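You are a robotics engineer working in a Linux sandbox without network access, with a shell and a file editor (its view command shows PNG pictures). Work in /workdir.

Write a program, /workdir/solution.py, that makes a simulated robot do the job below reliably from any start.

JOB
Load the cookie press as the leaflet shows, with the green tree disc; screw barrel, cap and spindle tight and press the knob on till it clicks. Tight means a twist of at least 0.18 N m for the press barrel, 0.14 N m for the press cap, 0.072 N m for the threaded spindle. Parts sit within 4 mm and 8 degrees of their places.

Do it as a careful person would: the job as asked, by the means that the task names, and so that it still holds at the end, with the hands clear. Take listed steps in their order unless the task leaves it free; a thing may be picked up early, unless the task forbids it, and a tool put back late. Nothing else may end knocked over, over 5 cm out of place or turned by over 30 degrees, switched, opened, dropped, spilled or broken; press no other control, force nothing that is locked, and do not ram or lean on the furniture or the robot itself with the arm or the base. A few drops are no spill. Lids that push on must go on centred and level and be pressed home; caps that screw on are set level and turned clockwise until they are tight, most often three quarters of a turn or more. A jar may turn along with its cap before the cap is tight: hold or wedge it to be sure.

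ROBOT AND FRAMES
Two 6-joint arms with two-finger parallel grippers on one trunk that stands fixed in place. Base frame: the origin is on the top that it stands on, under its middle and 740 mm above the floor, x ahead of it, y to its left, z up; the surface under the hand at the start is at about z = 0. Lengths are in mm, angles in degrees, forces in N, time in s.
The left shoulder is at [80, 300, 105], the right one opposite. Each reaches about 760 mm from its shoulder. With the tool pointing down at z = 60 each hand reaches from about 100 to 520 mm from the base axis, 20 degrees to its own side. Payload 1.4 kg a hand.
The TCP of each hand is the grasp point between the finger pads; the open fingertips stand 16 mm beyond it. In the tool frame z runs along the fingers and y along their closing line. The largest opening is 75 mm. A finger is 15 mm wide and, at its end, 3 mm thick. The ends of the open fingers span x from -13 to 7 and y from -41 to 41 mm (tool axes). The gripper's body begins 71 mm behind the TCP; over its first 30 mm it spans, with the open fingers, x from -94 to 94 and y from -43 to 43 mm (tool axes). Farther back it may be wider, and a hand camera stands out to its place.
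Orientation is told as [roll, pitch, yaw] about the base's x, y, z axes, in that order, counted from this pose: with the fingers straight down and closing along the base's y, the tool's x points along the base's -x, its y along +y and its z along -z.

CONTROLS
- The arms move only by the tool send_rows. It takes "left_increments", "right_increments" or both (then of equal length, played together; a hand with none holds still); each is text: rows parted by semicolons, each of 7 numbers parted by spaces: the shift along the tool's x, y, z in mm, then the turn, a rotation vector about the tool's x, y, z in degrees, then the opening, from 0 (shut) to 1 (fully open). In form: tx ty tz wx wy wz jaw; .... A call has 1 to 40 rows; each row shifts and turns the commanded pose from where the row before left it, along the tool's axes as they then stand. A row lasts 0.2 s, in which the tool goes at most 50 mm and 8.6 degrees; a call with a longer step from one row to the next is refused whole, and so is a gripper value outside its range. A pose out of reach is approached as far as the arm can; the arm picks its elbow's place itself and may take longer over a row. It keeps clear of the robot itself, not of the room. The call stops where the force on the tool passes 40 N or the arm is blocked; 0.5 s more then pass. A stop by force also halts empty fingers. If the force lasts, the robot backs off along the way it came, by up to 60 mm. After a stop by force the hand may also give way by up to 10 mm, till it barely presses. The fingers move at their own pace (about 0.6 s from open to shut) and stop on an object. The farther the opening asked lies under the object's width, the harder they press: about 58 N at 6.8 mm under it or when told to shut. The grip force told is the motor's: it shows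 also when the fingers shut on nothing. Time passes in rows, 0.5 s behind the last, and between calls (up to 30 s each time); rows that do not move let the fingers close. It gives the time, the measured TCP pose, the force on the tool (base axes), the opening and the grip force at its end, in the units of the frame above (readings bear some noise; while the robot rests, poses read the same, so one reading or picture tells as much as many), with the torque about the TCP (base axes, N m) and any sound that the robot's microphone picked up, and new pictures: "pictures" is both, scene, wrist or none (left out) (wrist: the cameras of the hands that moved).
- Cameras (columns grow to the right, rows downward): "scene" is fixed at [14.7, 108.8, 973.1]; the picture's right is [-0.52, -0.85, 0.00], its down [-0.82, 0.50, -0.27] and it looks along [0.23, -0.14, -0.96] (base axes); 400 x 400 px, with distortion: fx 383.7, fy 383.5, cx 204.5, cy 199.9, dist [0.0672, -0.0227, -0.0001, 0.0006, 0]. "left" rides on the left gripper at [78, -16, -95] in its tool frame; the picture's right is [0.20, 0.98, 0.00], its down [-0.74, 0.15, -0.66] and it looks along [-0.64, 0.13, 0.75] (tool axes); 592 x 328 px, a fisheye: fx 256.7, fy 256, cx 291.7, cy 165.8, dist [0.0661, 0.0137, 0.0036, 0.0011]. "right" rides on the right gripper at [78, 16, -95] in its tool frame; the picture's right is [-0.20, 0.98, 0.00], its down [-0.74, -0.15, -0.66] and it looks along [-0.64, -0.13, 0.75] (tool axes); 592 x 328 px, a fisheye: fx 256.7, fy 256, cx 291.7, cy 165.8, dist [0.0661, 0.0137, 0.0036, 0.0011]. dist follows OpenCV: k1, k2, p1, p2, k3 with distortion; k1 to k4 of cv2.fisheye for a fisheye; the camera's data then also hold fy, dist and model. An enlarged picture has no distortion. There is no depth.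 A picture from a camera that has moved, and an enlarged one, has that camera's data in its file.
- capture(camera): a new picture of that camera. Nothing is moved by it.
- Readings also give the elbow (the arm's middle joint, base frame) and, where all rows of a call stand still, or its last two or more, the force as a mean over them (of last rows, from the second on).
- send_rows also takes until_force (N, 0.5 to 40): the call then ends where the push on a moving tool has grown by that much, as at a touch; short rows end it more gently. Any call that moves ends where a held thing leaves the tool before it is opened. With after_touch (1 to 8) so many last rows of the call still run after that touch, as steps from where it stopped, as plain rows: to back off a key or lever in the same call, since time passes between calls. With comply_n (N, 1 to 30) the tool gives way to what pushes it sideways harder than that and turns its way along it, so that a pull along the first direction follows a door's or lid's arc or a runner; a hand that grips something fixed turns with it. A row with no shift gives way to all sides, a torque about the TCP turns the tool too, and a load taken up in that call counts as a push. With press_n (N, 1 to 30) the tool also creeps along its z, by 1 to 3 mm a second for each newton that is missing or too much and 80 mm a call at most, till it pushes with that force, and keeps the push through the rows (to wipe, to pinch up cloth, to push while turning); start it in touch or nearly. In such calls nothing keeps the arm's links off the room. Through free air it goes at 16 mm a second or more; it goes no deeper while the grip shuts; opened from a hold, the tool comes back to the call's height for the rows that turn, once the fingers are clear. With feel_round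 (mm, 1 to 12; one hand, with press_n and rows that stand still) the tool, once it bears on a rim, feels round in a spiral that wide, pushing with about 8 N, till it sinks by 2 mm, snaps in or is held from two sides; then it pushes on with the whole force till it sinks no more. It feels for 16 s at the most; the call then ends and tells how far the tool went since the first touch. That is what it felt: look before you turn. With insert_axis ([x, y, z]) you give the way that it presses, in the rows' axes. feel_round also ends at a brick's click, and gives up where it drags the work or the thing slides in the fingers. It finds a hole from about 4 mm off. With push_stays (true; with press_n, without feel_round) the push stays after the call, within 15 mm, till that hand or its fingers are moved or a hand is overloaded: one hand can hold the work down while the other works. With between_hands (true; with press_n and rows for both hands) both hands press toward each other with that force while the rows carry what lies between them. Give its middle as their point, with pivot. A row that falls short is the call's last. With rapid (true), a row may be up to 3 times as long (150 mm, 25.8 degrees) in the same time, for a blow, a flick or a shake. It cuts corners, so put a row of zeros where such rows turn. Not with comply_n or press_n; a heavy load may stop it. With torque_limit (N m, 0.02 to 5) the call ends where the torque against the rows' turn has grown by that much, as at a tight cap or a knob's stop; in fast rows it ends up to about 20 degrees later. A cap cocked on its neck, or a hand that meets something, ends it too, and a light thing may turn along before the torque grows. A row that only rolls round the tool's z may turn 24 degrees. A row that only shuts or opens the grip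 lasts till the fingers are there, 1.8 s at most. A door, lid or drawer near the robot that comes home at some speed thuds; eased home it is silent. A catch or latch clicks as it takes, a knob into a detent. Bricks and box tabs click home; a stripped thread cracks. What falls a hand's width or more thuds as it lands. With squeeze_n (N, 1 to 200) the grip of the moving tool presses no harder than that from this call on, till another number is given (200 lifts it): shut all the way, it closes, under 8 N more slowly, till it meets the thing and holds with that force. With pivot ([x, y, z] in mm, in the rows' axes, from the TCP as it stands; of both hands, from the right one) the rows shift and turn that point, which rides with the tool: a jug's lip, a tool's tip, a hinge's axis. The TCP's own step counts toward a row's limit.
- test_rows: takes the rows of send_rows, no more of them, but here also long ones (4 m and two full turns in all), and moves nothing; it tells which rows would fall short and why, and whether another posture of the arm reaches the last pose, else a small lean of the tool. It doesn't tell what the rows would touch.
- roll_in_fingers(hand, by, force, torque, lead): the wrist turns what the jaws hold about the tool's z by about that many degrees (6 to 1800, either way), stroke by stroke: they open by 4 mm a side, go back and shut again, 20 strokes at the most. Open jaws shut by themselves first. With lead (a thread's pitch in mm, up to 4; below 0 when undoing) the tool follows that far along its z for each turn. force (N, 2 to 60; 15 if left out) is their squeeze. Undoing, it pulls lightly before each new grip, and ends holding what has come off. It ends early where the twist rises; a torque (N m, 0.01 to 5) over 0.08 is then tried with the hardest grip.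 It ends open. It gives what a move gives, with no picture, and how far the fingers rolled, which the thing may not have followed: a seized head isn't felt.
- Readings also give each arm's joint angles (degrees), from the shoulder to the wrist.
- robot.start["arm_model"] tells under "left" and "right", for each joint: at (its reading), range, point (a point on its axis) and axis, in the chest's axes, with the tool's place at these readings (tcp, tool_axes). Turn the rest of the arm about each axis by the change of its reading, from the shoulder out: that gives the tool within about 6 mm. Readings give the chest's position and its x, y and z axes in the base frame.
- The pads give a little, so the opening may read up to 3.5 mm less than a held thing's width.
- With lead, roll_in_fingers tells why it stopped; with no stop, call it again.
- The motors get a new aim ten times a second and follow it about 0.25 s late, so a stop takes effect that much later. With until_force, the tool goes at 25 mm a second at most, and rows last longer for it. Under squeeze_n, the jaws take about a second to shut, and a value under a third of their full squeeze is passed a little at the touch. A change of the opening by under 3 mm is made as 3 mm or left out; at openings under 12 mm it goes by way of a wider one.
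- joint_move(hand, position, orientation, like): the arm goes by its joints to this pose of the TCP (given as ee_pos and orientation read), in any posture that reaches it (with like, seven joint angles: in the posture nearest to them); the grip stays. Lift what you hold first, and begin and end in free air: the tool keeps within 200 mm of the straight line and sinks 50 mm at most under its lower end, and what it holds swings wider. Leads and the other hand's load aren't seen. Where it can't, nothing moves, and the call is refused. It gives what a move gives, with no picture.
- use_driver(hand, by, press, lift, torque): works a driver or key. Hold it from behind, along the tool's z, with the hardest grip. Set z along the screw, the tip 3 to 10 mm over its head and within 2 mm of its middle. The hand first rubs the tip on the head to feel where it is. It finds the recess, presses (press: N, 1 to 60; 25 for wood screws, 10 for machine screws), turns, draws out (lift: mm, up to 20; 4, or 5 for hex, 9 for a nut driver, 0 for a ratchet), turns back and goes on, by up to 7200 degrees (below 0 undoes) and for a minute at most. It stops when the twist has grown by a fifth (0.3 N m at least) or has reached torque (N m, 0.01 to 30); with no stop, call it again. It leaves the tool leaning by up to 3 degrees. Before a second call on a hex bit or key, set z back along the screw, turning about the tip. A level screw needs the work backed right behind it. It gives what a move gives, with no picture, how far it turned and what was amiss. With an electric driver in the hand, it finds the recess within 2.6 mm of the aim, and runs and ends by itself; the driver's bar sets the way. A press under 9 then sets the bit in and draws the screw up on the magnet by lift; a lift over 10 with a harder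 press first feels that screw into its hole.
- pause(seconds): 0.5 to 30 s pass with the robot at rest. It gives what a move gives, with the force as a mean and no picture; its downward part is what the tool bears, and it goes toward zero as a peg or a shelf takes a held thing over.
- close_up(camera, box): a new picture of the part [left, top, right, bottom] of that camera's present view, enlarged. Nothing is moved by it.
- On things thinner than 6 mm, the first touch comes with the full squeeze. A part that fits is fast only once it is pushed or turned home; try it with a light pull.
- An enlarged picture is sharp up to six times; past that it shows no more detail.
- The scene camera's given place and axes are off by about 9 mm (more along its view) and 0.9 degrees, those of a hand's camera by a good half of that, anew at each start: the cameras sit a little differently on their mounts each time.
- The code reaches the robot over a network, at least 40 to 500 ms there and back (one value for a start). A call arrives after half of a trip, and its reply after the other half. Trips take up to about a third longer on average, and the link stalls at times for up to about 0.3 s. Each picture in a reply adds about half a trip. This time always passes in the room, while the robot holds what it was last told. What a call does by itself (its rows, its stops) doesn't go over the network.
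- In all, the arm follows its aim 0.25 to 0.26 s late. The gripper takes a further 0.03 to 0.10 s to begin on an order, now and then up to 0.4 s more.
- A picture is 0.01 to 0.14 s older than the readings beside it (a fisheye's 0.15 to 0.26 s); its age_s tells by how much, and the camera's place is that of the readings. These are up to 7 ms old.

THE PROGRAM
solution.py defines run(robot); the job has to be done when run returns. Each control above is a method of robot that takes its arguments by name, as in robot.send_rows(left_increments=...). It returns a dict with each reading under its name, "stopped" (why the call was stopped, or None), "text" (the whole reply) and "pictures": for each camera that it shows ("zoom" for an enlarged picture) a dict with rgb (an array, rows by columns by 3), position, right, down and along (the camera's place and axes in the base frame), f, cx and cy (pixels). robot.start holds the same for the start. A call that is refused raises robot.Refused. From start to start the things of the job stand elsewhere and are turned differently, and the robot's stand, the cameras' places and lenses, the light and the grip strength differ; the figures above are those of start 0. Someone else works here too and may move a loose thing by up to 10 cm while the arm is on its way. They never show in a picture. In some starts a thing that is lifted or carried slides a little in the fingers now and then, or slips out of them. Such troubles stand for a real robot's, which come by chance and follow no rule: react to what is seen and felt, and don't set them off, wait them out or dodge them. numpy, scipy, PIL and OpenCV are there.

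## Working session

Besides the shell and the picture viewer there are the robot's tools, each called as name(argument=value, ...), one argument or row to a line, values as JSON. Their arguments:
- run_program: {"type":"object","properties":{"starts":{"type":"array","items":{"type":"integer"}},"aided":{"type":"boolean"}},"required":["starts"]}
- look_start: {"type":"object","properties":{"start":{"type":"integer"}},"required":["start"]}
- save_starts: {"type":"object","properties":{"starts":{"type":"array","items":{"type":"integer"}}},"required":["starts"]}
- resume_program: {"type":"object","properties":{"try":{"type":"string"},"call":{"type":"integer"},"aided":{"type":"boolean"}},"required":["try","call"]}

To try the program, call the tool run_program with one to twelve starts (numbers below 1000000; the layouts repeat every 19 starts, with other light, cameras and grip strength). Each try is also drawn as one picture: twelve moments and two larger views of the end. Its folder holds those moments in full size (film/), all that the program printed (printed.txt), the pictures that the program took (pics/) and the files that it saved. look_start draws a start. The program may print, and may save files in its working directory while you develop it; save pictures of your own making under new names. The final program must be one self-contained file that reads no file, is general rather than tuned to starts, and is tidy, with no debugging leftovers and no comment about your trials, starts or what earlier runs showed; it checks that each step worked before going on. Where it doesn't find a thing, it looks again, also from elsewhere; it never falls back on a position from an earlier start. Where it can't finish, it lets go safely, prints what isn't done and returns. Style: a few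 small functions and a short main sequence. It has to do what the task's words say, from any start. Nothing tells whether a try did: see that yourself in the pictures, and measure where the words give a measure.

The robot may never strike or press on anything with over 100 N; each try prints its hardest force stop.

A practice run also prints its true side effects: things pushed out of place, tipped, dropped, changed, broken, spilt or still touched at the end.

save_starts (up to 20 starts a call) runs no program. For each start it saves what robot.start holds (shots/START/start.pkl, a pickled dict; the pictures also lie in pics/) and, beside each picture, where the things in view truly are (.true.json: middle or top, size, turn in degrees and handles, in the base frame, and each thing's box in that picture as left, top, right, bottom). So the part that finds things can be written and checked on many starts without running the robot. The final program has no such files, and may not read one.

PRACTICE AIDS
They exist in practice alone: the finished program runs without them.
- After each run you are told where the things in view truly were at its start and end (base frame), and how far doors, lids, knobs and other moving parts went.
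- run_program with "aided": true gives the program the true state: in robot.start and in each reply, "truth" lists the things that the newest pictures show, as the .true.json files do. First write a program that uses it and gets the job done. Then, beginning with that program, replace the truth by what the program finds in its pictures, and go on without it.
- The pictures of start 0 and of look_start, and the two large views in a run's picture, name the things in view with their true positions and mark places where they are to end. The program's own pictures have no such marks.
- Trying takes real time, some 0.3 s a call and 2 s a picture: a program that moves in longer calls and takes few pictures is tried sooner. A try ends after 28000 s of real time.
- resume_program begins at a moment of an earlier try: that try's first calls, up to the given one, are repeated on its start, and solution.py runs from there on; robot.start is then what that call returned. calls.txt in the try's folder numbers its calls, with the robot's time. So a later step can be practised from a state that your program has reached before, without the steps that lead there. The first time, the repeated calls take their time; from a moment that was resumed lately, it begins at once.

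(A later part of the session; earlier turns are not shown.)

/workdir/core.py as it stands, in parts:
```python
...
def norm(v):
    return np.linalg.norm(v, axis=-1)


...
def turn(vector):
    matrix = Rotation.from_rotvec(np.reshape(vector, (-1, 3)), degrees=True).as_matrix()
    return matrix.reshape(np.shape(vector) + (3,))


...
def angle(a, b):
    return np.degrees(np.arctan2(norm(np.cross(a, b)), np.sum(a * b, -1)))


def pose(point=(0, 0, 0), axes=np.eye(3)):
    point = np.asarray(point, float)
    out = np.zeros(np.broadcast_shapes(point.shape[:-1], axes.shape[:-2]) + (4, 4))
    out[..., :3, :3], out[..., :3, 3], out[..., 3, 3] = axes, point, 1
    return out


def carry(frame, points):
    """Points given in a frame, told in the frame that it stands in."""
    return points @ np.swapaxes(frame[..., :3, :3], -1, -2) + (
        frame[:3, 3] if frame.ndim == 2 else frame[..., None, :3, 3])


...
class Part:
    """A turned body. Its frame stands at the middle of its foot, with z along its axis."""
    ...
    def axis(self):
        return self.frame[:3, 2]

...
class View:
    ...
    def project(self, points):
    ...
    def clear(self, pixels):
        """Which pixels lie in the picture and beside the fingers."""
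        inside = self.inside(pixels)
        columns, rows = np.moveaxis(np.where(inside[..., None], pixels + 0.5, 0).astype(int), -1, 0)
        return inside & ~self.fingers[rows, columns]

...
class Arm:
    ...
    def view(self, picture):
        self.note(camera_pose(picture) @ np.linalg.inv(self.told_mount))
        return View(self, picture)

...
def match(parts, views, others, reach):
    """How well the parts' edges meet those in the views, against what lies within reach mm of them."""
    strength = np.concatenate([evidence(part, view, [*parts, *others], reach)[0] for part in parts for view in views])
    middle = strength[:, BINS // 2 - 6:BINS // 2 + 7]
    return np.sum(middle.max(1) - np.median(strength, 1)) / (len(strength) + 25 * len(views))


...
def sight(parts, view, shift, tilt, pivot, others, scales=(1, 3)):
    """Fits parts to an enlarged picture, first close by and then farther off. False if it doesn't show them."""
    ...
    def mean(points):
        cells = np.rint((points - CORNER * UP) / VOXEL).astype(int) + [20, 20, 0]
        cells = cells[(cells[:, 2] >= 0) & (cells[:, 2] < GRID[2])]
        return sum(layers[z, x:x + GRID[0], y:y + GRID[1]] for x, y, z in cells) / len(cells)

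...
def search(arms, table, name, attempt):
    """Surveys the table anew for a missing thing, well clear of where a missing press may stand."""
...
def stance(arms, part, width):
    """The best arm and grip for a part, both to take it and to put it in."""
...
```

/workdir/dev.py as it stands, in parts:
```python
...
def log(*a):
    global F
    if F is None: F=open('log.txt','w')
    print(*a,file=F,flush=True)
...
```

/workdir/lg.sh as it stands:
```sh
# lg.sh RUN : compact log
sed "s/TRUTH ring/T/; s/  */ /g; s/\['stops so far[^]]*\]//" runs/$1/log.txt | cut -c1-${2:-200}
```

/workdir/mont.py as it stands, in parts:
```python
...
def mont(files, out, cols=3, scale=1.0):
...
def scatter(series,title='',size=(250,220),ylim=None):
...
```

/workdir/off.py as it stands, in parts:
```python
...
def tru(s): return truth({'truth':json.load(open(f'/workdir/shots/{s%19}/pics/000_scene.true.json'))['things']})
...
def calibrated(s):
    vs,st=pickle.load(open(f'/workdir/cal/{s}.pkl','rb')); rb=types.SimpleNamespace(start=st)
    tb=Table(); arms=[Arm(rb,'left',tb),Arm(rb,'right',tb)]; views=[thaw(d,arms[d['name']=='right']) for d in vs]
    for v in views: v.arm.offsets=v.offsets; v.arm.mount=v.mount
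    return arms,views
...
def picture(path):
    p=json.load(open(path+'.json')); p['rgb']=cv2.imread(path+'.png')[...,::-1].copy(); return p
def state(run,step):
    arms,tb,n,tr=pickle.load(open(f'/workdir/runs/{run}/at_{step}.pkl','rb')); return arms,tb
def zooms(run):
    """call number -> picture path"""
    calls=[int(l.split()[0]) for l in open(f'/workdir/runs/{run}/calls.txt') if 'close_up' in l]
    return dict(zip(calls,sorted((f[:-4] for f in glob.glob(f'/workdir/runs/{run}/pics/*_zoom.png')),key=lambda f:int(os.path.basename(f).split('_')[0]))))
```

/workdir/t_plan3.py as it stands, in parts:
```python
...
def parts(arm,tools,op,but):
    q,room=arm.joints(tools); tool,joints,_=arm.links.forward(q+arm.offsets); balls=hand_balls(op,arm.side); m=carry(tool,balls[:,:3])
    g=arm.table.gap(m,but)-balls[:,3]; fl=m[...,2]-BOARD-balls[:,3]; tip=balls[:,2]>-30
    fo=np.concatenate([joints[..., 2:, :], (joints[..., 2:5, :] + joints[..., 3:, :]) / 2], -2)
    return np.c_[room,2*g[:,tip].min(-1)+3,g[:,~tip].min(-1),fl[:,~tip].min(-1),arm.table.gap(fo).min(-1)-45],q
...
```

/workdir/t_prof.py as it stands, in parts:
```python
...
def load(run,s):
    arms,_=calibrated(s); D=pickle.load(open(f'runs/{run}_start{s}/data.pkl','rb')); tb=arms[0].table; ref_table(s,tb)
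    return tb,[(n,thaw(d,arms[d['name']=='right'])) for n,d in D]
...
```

View /workdir/tmp/m.png

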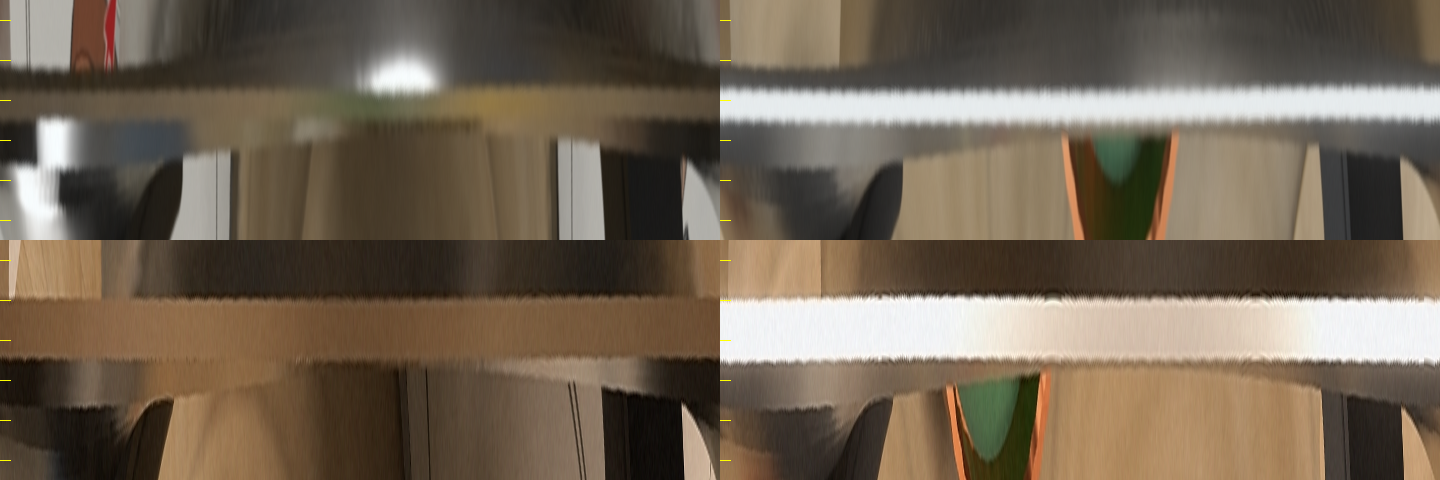

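```bash
cd /workdir/runs; python ../mont.py ../tmp/m.png 4 0.62 024_start2/f121_022_ring.jpg 024_start11/f069_013_ring.jpg 024_start9/f102_025_ring.jpg 024_start9/f107_029_barrel.jpg 024_start9/f696_175_ring.jpg 024_start9/f700_179_ring.jpg 024_start9/f708_180_ring.jpg 024_start9/f341_071_ring.jpg 024_start2/f370_103_ring.jpg 024_start2/f388_111_ring.jpg 024_start2/f171_037_barrel.jpg 024_start2/f310_089_ring.jpg; cd ..; sh lg.sh 024_start2 150 | grep -v "^ #" | sed -n '/put_in 356/,/stroke/p'
```

```text
>> put_in 356 spindle
 fit f358_098_spindle [0.39, 0.39] at [218. -38.4 152.9] moved [ 0. 0. -0.2] tilt 0.8 by 0.4 | T [ -2. -1. 205.] t2 y-28
 fit f358_099_ring [0.5, 0.5] at [218.3 -38.4 1.7] moved [ 0.4 -0.1 -0.5] tilt 0.1 by 0.1 | T [222. -33. 11.] t0 y-154
 fit f364_100_spindle [0.4, 0.4] at [217.9 -39.1 140.5] moved [-0. -0.2 0.2] tilt 0.1 by 0.2 | T [ -2. -3. 192.] t1 y-28
 fit f364_101_ring [0.5, 0.51] at [218.3 -37.7 1.9] moved [-0.2 0.9 0.2] tilt 0.3 by 0.3 | T [222. -33. 11.] t0 y-154
<< astray [ 1.6 138.6 0.1] | T [ -2. -3. 192.] t1 y-28
 fit f370_102_spindle [0.4, 0.4] at [217.2 -37.2 139.1] moved [ 0. 0.1 -0.1] tilt 0.3 by 0.0 | T [ -1. -1. 192.] t1 y-28
 fit f370_103_ring [0.51, 0.51] at [217.5 -37.7 1.7] moved [-1.4 0.1 -0.2] tilt 0.2 by 0.2 | T [222. -33. 11.] t0 y-154
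<< astray [ 0.9 137.4 0.3] | T [ -1. -1. 192.] t1 y-28
 fit f376_104_spindle [0.39, 0.39] at [217. -38.8 139.2] moved [-0. -0.2 0.1] tilt 0.4 by 0.0 | T [ -3. -2. 192.] t1 y-29
 fit f376_105_ring [0.49, 0.49] at [219. -38.3 1.3] moved [ 1.2 -0.6 -0.4] tilt 0.2 by 0.2 | T [222. -33. 11.] t0 y-154
<< astray [ 2.6 137.9 0.4] | T [ -3. -2. 192.] t1 y-29
 fit f382_106_spindle [0.43, 0.42] at [219.4 -39.1 139.2] moved [ 0. -0.1 0.1] tilt 0.2 by 0.2 | T [ 0. -2. 191.] t1 y-28
 fit f382_107_ring [0.5, 0.51] at [218.2 -37.5 2.1] moved [-1.3 0.8 0.7] tilt 0.2 by 0.2 | T [222. -33. 11.] t0 y-154
<< astray [ 1.7 137.2 0.2] | T [ 0. -2. 191.] t1 y-28
 fit f384_108_spindle [0.43, 0.43] at [216.2 -43.1 132.5] moved [ 0.4 -3.3 0.1] tilt 3.6 by 4.5 | T [ -3. -2. 185.] t4 y-30
 fit f384_109_ring [0.5, 0.51] at [217.5 -37.1 0.8] moved [-1. 0.5 -1.3] tilt 0.3 by 0.3 | T [222. -33. 11.] t0 y-154
<< astray [6.2 3.7 3.6] | T [ -3. -2. 185.] t4 y-30
 fit f388_110_spindle [0.41, 0.41] at [217.4 -36.4 138.6] moved [-0. 1.1 0. ] tilt 0.2 by 0.6 | T [ -3. 0. 191.] t1 y-30
 fit f388_111_ring [0.51, 0.51] at [219.2 -37.9 1.9] moved [ 1. -0.8 1.1] tilt 0.1 by 0.1 | T [222. -33. 11.] t0 y-154
<< astray [ 2.7 136.7 0.2] | T [ -3. 0. 191.] t1 y-30
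 fit f394_112_spindle [0.41, 0.41] at [219.4 -38.3 139.2] moved [-0. -0.1 0.1] tilt 0.1 by 0.1 | T [ -1. -1. 191.] t1 y-29
 fit f394_113_ring [0.5, 0.5] at [219.2 -38.4 1.9] moved [-0.2 -0.3 0. ] tilt 0.1 by 0.1 | T [222. -33. 11.] t0 y-154
<< astray [ 0.1 137.3 0.1] | T [ -1. -1. 191.] t1 y-29
 fit f396_114_spindle [0.43, 0.43] at [217.5 -44.9 132.5] moved [ 0.4 -2.8 0.1] tilt 3.4 by 4.0 | T [ -4. -3. 185.] t3 y-30
 fit f396_115_ring [0.51, 0.52] at [219.3 -38.8 0.5] moved [-0.2 -0.3 -1.4] tilt 0.3 by 0.3 | T [222. -33. 11.] t0 y-154
<< astray [6.5 4. 3.4] | T [ -4. -3. 185.] t3 y-30
 fit f403_116_spindle [0.39, 0.39] at [218.3 -37.1 137.4] moved [-0. 1.3 0.2] tilt 1.5 by 1.8 | T [ -1. -1. 189.] t1 y-30
 fit f403_117_ring [0.52, 0.52] at [219. -38.2 2. ] moved [-0.9 0.6 1.4] tilt 0.2 by 0.2 | T [222. -33. 11.] t0 y-154
<< astray [ 1.8 135.4 1.5] | T [ -1. -1. 189.] t1 y-30
 fit f409_118_spindle [0.39, 0.39] at [219. -38.2 139.8] moved [-0.1 0.7 -0.3] tilt 0.3 by 0.3 | T [ 0. -2. 192.] t1 y-30
 fit f409_119_ring [0.51, 0.52] at [218.5 -37.8 2.1] moved [-0.8 0.6 0.1] tilt 0.2 by 0.2 | T [222. -33. 11.] t0 y-154
<< astray [ 0.3 137.7 0.3] | T [ 0. -2. 192.] t1 y-30
 fit f411_120_spindle [0.39, 0.39] at [218.1 -37.5 129.3] moved [ 0.1 -0.2 -0.1] tilt 0.1 by 0.4 | T [ -3. 0. 182.] t1 y-30
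 fit f411_121_ring [0.55, 0.54] at [217.9 -38.5 1.9] moved [-0.9 -0.6 -0.2] tilt 0.1 by 0.1 | T [223. -34. 11.] t1 y-155
<< astray [ 1.1 -0.6 0.1] | T [ -3. 0. 182.] t1 y-30
<< stroke 90 deg [0.12 0.1 0.08 0.13] F [0.5 2.3 3.2] | T [222. -35. 11.] t1 y-158
```

View /workdir/tmp/m.png

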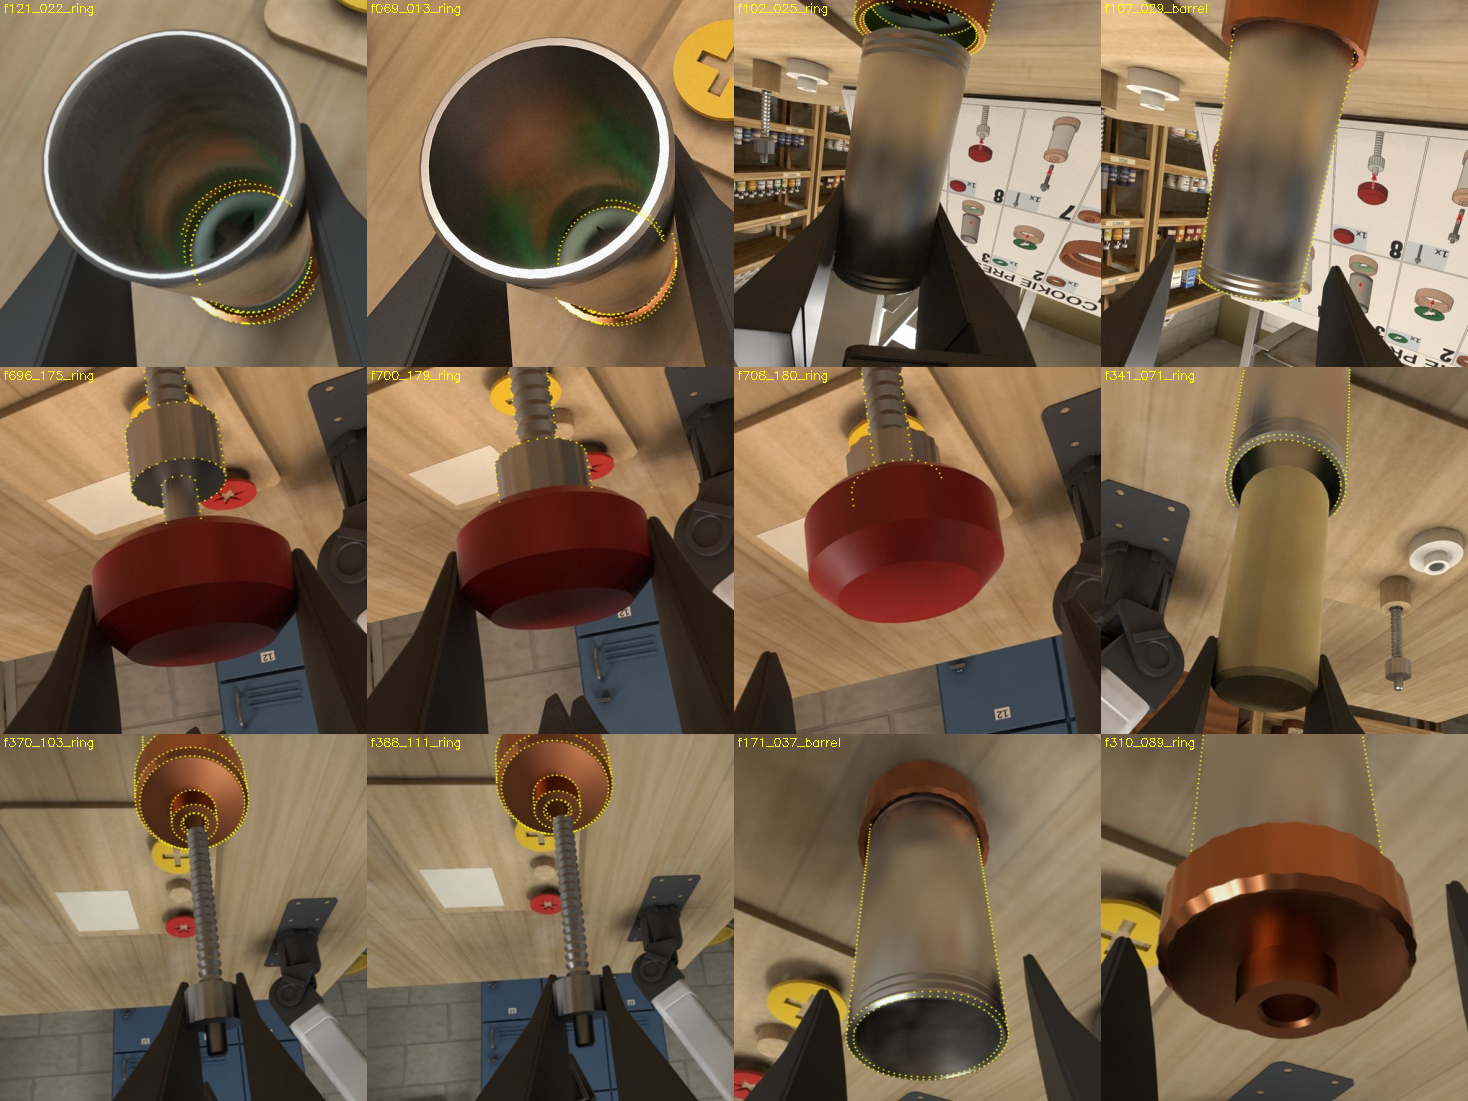

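```bash
cd /workdir; cat > t_dir.py <<'E'
from off import *
import sys
core.REVERSIBLE=()
pitch=lambda h:round(np.degrees(np.arctan2(-h[0,2],-h[2,2])))
for n in range(19):
    arms,_=calibrated(n); tb=pickle.load(open(f'tmp/table{n}.pkl','rb'))[0]; tb.floor=BOARD
    for a in arms: a.table=tb
    tb.press=[tb.parts['ring']]; d=tb.parts.pop('disc'); b=tb.parts['barrel']; out=[]
    for k in range(2):
        b.frame=b.frame@pose(105*UP,turn(180*X))
        try: s=stance(arms,b,56); out.append(f'{s.arm.name[0]} {s.score:5.1f} p{pitch(s.hold):4d} ax{np.degrees(np.arctan2(b.axis[1],b.axis[0])):5.0f}')
        except Trouble: out.append(f'NONE              ax{np.degrees(np.arctan2(b.axis[1],b.axis[0])):5.0f}')
    print(n,np.round(b.middle),' | '.join(out),flush=True)
E
OMP_NUM_THREADS=1 python t_dir.py
```

```text
0 [387.  67.  21.] l   0.3 p  70 ax  -90 | NONE              ax   90
1 [342. -40.  30.] r  14.5 p -55 ax  -96 | l   6.1 p -65 ax   84
2 [350. 122.  33.] NONE              ax   -5 | r  12.9 p -45 ax  175
3 [336.  86.  30.] r  14.5 p -55 ax -110 | l  15.5 p  63 ax   70
4 [396.  54.  22.] l  14.1 p  63 ax -116 | l  14.5 p -55 ax   64
5 [317. 182.  31.] r   2.5 p -65 ax -160 | NONE              ax   20
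6 [310. 142.  31.] l  13.9 p  63 ax -121 | l  16.0 p  55 ax   59
7 [382.  39.  28.] l  14.5 p -55 ax -161 | NONE              ax   19
8 [355. 118.  30.] l  15.5 p  63 ax -152 | l   2.0 p  70 ax   28
9 [259. 155.  33.] l  15.5 p  63 ax -139 | l   3.1 p -75 ax   41
10 [353.  69.  33.] r  15.5 p  63 ax  -48 | l   4.9 p -65 ax  132
11 [394.  13.  24.] r  14.5 p -55 ax -115 | l  10.8 p -55 ax   65
12 [274.  97.  29.] r   8.4 p  70 ax   -1 | r  15.5 p  63 ax  179
13 [338. 113.  30.] r   8.9 p -75 ax  -24 | l  13.5 p -65 ax  156
14 [236. 189.  27.] r  10.2 p -55 ax  -78 | l  15.5 p  63 ax  102
15 [324.  48.  30.] r  14.5 p -55 ax -117 | l   9.5 p -65 ax   63
16 [316. 124.  30.] l  14.1 p  63 ax -119 | l  10.9 p -65 ax   61
17 [256. 136.  33.] l  15.5 p  63 ax -151 | NONE              ax   29
18 [299.   7.  31.] r  14.5 p -55 ax -121 | l  14.5 p -55 ax   59
```

```bash
cd /workdir; python - <<'E'
from off import *
for n in range(19):
    T=tru(n)
    print(n,*[f"{k} {np.round(T[k]['centre'][:2])} y{T[k]['yaw']:.0f}" for k in ('disc board','disc','parts board','spindle','ring') if k in T],[k for k in T if k not in COLOURS and 'board' not in k and k!='leaflet'])
print(T['disc board'],T['parts board'])
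mont([f'shots/{n}/pics/000_scene.png' for n in range(19)],'tmp/m.png',5,0.75)
E
```

```text
0 disc board [242. 182.] y-93 disc [187. 185.] y-93 parts board [ 240. -200.] y-90 spindle [ 290. -250.] y-90 ring [188. -46.] y-93 ['chip cookie']
1 disc board [295.  52.] y-107 disc [242.  67.] y-107 parts board [ 292. -298.] y-88 spindle [ 344. -347.] y-88 ring [ 236. -147.] y-95 []
2 disc board [290. 160.] y-90 disc [235. 160.] y-90 parts board [ 275. -198.] y-89 spindle [ 327. -247.] y-89 ring [235. -29.] y-80 []
3 disc board [290. 160.] y-90 disc [235. 160.] y-90 parts board [ 290. -190.] y-91 spindle [ 340. -241.] y-91 ring [257. -38.] y-100 []
4 disc board [290. 190.] y-104 disc [237. 204.] y-104 parts board [ 290. -200.] y-90 spindle [ 340. -250.] y-90 ring [242. -25.] y-78 []
5 disc board [240. 210.] y-90 disc [185. 210.] y-90 parts board [ 240. -150.] y-90 spindle [ 290. -200.] y-90 ring [211.  25.] y-85 ['chocolate cookie']
6 disc board [294. 160.] y-107 disc [241. 177.] y-107 parts board [ 290. -200.] y-90 spindle [ 340. -250.] y-90 ring [263. -42.] y-66 []
7 disc board [282. 103.] y-89 disc [227. 102.] y-89 parts board [ 290. -250.] y-90 spindle [ 340. -300.] y-90 ring [229. -93.] y-94 []
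8 disc board [290. 160.] y-90 disc [235. 160.] y-90 parts board [ 290. -200.] y-90 spindle [ 340. -250.] y-90 ring [229. -25.] y-68 []
9 disc board [234. 212.] y-88 disc [179. 210.] y-88 parts board [ 240. -150.] y-90 spindle [ 290. -200.] y-90 ring [195.  18.] y-109 []
10 disc board [288. 109.] y-87 disc [233. 106.] y-87 parts board [ 288. -253.] y-86 spindle [ 341. -299.] y-86 ring [236. -84.] y-110 []
11 disc board [290. 160.] y-90 disc [235. 160.] y-90 parts board [ 290. -200.] y-90 spindle [ 340. -250.] y-90 ring [231.   2.] y-69 ['brown carton left top flap', 'brown carton left wall']
12 disc board [247. 178.] y-95 disc [192. 183.] y-95 parts board [ 240. -200.] y-90 spindle [ 290. -250.] y-90 ring [220. -37.] y-99 []
13 disc board [269. 145.] y-79 disc [215. 135.] y-79 parts board [ 290. -200.] y-90 spindle [ 340. -250.] y-90 ring [264. -28.] y-115 []
14 disc board [240. 210.] y-90 disc [185. 210.] y-90 parts board [ 240. -150.] y-90 spindle [ 290. -200.] y-90 ring [214.  57.] y-101 []
15 disc board [279. 103.] y-88 disc [224. 101.] y-88 parts board [ 290. -250.] y-90 spindle [ 340. -300.] y-90 ring [236. -54.] y-83 ['brown carton left top flap', 'brown carton', 'brown carton left wall', 'brown carton left bottom flap']
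16 disc board [290. 160.] y-90 disc [235. 160.] y-90 parts board [ 290. -200.] y-90 spindle [ 340. -250.] y-90 ring [263. -30.] y-75 []
17 disc board [245. 218.] y-108 disc [193. 235.] y-108 parts board [ 240. -150.] y-90 spindle [ 290. -200.] y-90 ring [178.  18.] y-71 []
18 disc board [239. 103.] y-87 disc [184. 101.] y-87 parts board [ 240. -250.] y-90 spindle [ 290. -300.] y-90 ring [200. -79.] y-67 ['brown carton left top flap', 'brown carton left wall', 'brown carton left bottom flap']
{'name': 'disc board', 'centre': [239.0, 103.0, 11.0], 'size': [200.0, 190.0, 22.0], 'yaw': -87.0, 'tilt': 0, 'foot_top_z': [0.0, 22.0], 'box': [154, 230, 221, 268]} {'name': 'parts board', 'centre': [240.0, -250.0, 18.0], 'size': [200.0, 190.0, 36.0], 'yaw': -90.0, 'tilt': 0, 'foot_top_z': [0.0, 36.0], 'box': [209, 188, 269, 225]}
```

View /workdir/tmp/m.png

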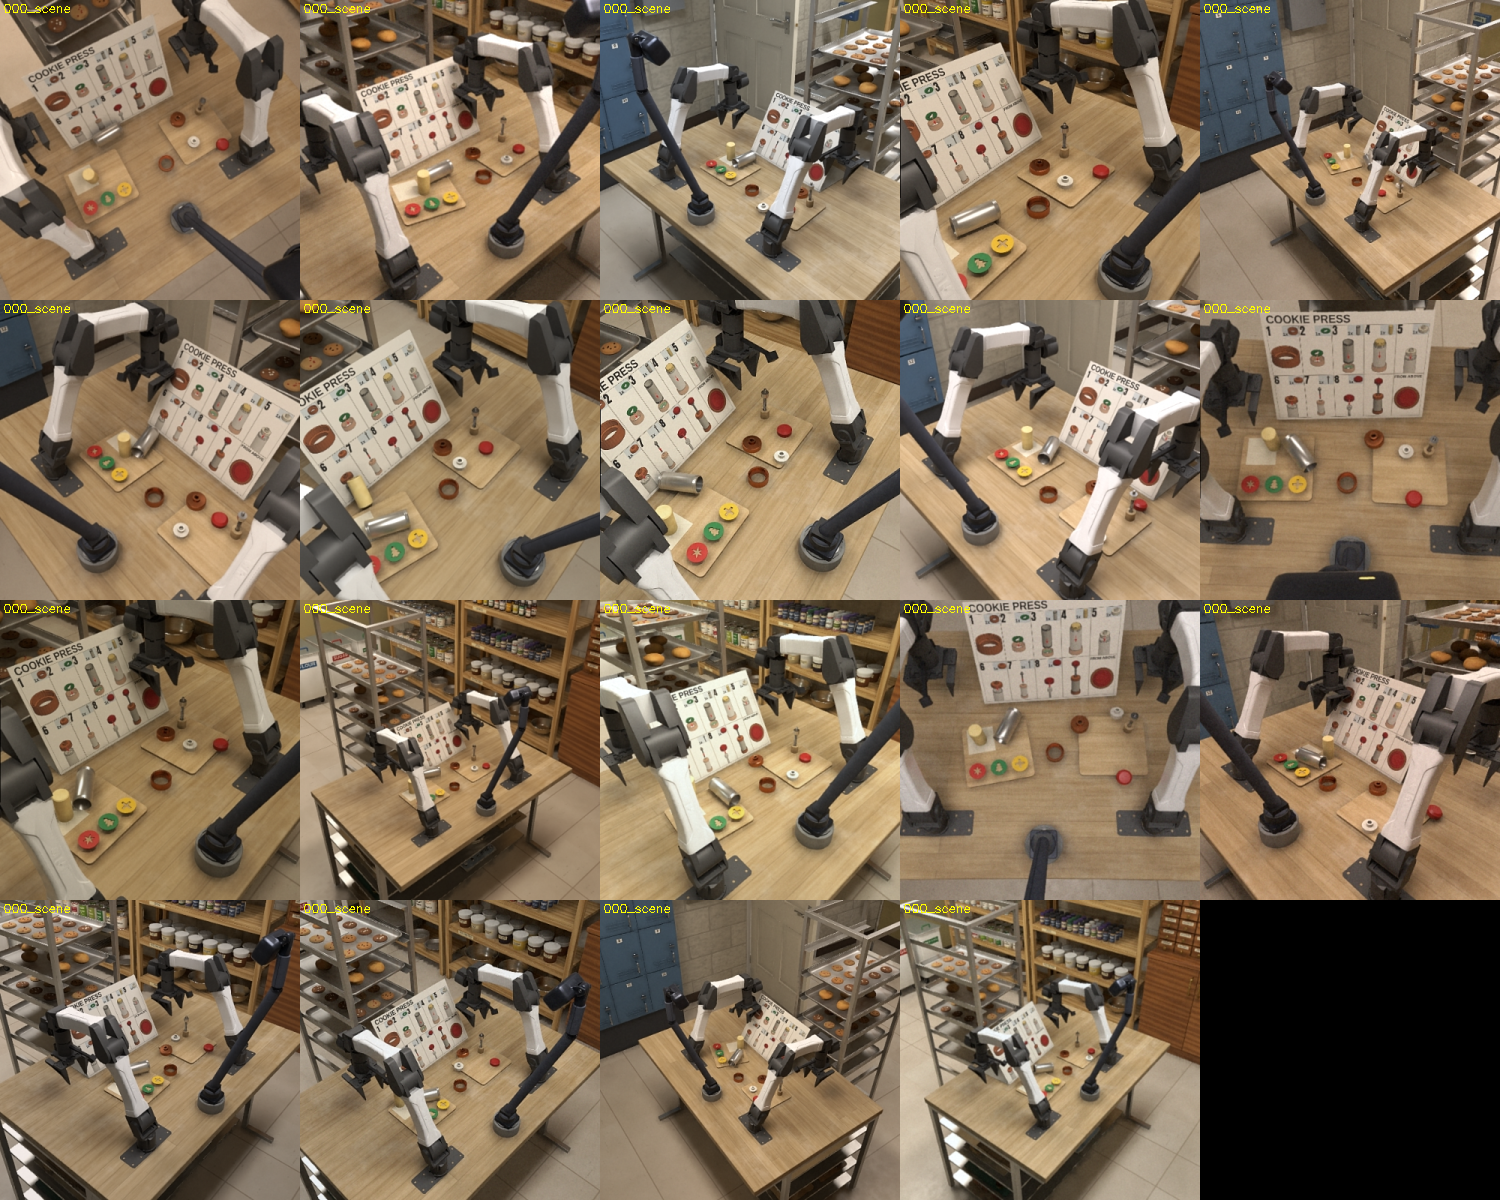

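```bash
cd /workdir; cat > t_rim2.py <<'E'
from off import *
import re
core.SECTIONS['barrel']=[(21, 0), (22.6, 0), (23.4, 1.5), (22.6, 9), (22.6, 96), (23.4, 103.5), (22.6, 105), (21.8, 105), (21, 104.2)]
def profile(v,p,h):
    r=np.arange(19.95,24,0.1)
    px=v.project(carry(p.frame,(r[:,None,None]*(turn(np.arange(0,360,2.)[:,None]*UP)@X)+h*UP).reshape(-1,3))).reshape(len(r),-1,2)
    t=cv2.remap(v.tones,px.astype(np.float32),None,cv2.INTER_LINEAR)[:,v.clear(px).all(0)]
    t=ndimage.uniform_filter1d(t,3,1)
    s=norm(np.diff(t,axis=0)); s/=s.max(0)+0.01
    return s.mean(1)
F=pose(105*UP,turn(180*X)); ser=[]
for run,k,flip in (('024_start2',1,0),('024_start9',0,1),('024_start11',1,1)):
    arms,tb=state(run,'barrel'); Z=zooms(run); arm=arms[k]; arm.width=62
    L=[l for l in open(f'runs/{run}/log.txt') if re.search(r'fit f\d+_\d+_barrel',l)]
    for l in L[:: 1 if k else 2]:
        c=int(l.split()[1][1:4]); at=np.array(re.search(r'at \[([^]]*)',l)[1].split(),float); tilt=float(re.search(r'tilt (\S+)',l)[1])
        if tilt>10: continue
        v=arm.view(picture(Z[c]))
        if angle(v.eye-at-105*UP,UP)>65: continue
        out=[]
        for fl in (0,1):
            p=Part('barrel',frame=pose(at)@(F if fl else np.eye(4))); ok=sight([p],v,2,(2,2,0),p.centre,[]); 
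            g=profile(v,p,0 if fl else 105); out.append((round(g[16:21].max(),2),round(g[8:13].max(),2),round(g[24:29].max(),2))); ser.append(scatter([(np.arange(20,23.95,0.1),g)],f'{run[4:]} {c} {fl} true {flip}',(200,110),(0,1)))
        print(run,c,flip,round(angle(v.eye-at-105*UP,UP)),round(norm(v.eye-at-105*UP)),np.array(out).tolist(),np.round(p.middle-at-52.5*UP,1),round(match([p],[v],[],3),2))
mont(ser,'tmp/m.png',8,1)
E
OMP_NUM_THREADS=1 python t_rim2.py
```

```text
024_start2 75 0 23 105 [[0.9399999976158142, 0.18000000715255737, 0.6899999976158142], [0.8799999952316284, 0.1899999976158142, 0.7300000190734863]] [1.6 0.4 3.8] 0.34
024_start2 115 0 22 104 [[0.9300000071525574, 0.18000000715255737, 0.699999988079071], [0.8799999952316284, 0.1899999976158142, 0.7300000190734863]] [0.6 0.2 4. ] 0.33
024_start2 121 0 23 105 [[0.5, 0.1599999964237213, 0.5799999833106995], [0.4099999964237213, 0.1599999964237213, 0.46000000834465027]] [ 3.  -1.   3.1] 0.24
024_start2 125 0 23 105 [[0.7300000190734863, 0.17000000178813934, 0.5899999737739563], [0.4399999976158142, 0.1599999964237213, 0.5]] [ 2.4 -0.4  3. ] 0.23
024_start2 129 0 23 105 [[0.8500000238418579, 0.17000000178813934, 0.6899999976158142], [0.25, 0.3100000023841858, 0.3799999952316284]] [2.3 0.2 3.7] 0.25
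024_start2 134 0 24 105 [[0.8199999928474426, 0.17000000178813934, 0.6499999761581421], [0.4399999976158142, 0.1599999964237213, 0.5600000023841858]] [ 2.8 -0.7  3.1] 0.25
024_start2 136 0 24 105 [[0.8799999952316284, 0.2199999988079071, 0.6600000262260437], [0.41999998688697815, 0.2199999988079071, 0.49000000953674316]] [ 2.8 -0.4  2.8] 0.25
024_start2 139 0 31 138 [[0.8199999928474426, 0.17000000178813934, 0.6399999856948853], [0.4699999988079071, 0.47999998927116394, 0.4099999964237213]] [ 2.1 -1.   2.4] 0.31
024_start2 143 0 49 155 [[0.6100000143051147, 0.25, 0.3199999928474426], [0.5400000214576721, 0.23000000417232513, 0.44999998807907104]] [ 2.7 -2.9  2.1] 0.41
024_start2 158 0 57 128 [[0.5600000023841858, 0.18000000715255737, 0.4699999988079071], [0.5099999904632568, 0.30000001192092896, 0.36000001430511475]] [ 1.9 -1.7  2. ] 0.44
024_start2 171 0 58 128 [[0.5600000023841858, 0.25, 0.41999998688697815], [0.5199999809265137, 0.3100000023841858, 0.3499999940395355]] [ 1.8 -1.6  1.8] 0.46
024_start2 184 0 58 127 [[0.5600000023841858, 0.18000000715255737, 0.5], [0.46000000834465027, 0.15000000596046448, 0.5699999928474426]] [ 2.4 -2.1  1.8] 0.44
024_start2 197 0 59 128 [[0.5899999737739563, 0.20000000298023224, 0.4300000071525574], [0.5199999809265137, 0.1599999964237213, 0.5799999833106995]] [ 2.1 -1.9  1.5] 0.43
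024_start9 127 1 56 123 [[0.23000000417232513, 0.10999999940395355, 0.15000000596046448], [0.25, 0.4699999988079071, 0.1899999976158142]] [-1.1 -0.5  1.5] 0.44
024_start9 158 1 46 148 [[0.2199999988079071, 0.1899999976158142, 0.1599999964237213], [0.009999999776482582, 0.6800000071525574, 0.3100000023841858]] [-3.4 -0.4  2. ] 0.38
024_start9 184 1 57 122 [[0.1899999976158142, 0.2199999988079071, 0.15000000596046448], [0.029999999329447746, 0.7200000286102295, 0.28999999165534973]] [ 1.4 -0.3  0.8] 0.38
024_start9 213 1 57 123 [[0.2199999988079071, 0.1599999964237213, 0.2199999988079071], [0.029999999329447746, 0.5899999737739563, 0.23999999463558197]] [-1.2 -0.5  1.9] 0.4
024_start9 239 1 57 123 [[0.23999999463558197, 0.15000000596046448, 0.18000000715255737], [0.05000000074505806, 0.5799999833106995, 0.25999999046325684]] [-1.2 -0.3  1.7] 0.4
024_start9 266 1 56 123 [[0.25, 0.15000000596046448, 0.15000000596046448], [0.029999999329447746, 0.6499999761581421, 0.27000001072883606]] [ 0.4 -0.4  1.2] 0.41
024_start9 284 1 57 122 [[0.33000001311302185, 0.33000001311302185, 0.1899999976158142], [0.20000000298023224, 0.41999998688697815, 0.3100000023841858]] [-1.5  2.   1.3] 0.47
024_start9 309 1 57 123 [[0.3700000047683716, 0.17000000178813934, 0.10000000149011612], [0.12999999523162842, 0.5, 0.27000001072883606]] [-1.1  1.6  1.3] 0.46
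024_start11 62 1 26 86 [[0.14000000059604645, 0.2199999988079071, 0.30000001192092896], [0.009999999776482582, 0.8399999737739563, 0.6399999856948853]] [0.3 0.4 1.7] 0.41
024_start11 69 1 27 87 [[0.18000000715255737, 0.18000000715255737, 0.17000000178813934], [0.009999999776482582, 0.6499999761581421, 0.3400000035762787]] [ 1.5 -0.7  2. ] 0.36
024_start11 73 1 28 87 [[0.1599999964237213, 0.1899999976158142, 0.17000000178813934], [0.009999999776482582, 0.5600000023841858, 0.33000001311302185]] [ 1.5 -1.1  1.9] 0.37
024_start11 79 1 27 86 [[0.2199999988079071, 0.07000000029802322, 0.05999999865889549], [0.009999999776482582, 0.46000000834465027, 0.25]] [ 1.  -1.7  2.1] 0.36
024_start11 82 1 27 87 [[0.27000001072883606, 0.05999999865889549, 0.05999999865889549], [0.009999999776482582, 0.7400000095367432, 0.3700000047683716]] [ 1.  -0.4  2. ] 0.35
024_start11 84 1 28 87 [[0.17000000178813934, 0.23000000417232513, 0.17000000178813934], [0.009999999776482582, 0.7200000286102295, 0.36000001430511475]] [ 1.  -0.9  1.9] 0.36
024_start11 87 1 33 128 [[0.14000000059604645, 0.15000000596046448, 0.10999999940395355], [0.019999999552965164, 0.44999998807907104, 0.17000000178813934]] [1.  0.6 2.1] 0.39
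024_start11 90 1 44 140 [[0.25999999046325684, 0.2199999988079071, 0.15000000596046448], [0.07999999821186066, 0.4399999976158142, 0.3400000035762787]] [ 0.9 -0.8  2.4] 0.5
024_start11 103 1 55 111 [[0.3499999940395355, 0.1899999976158142, 0.1599999964237213], [0.15000000596046448, 0.4300000071525574, 0.3799999952316284]] [ 2.  -2.1  1.4] 0.53
```

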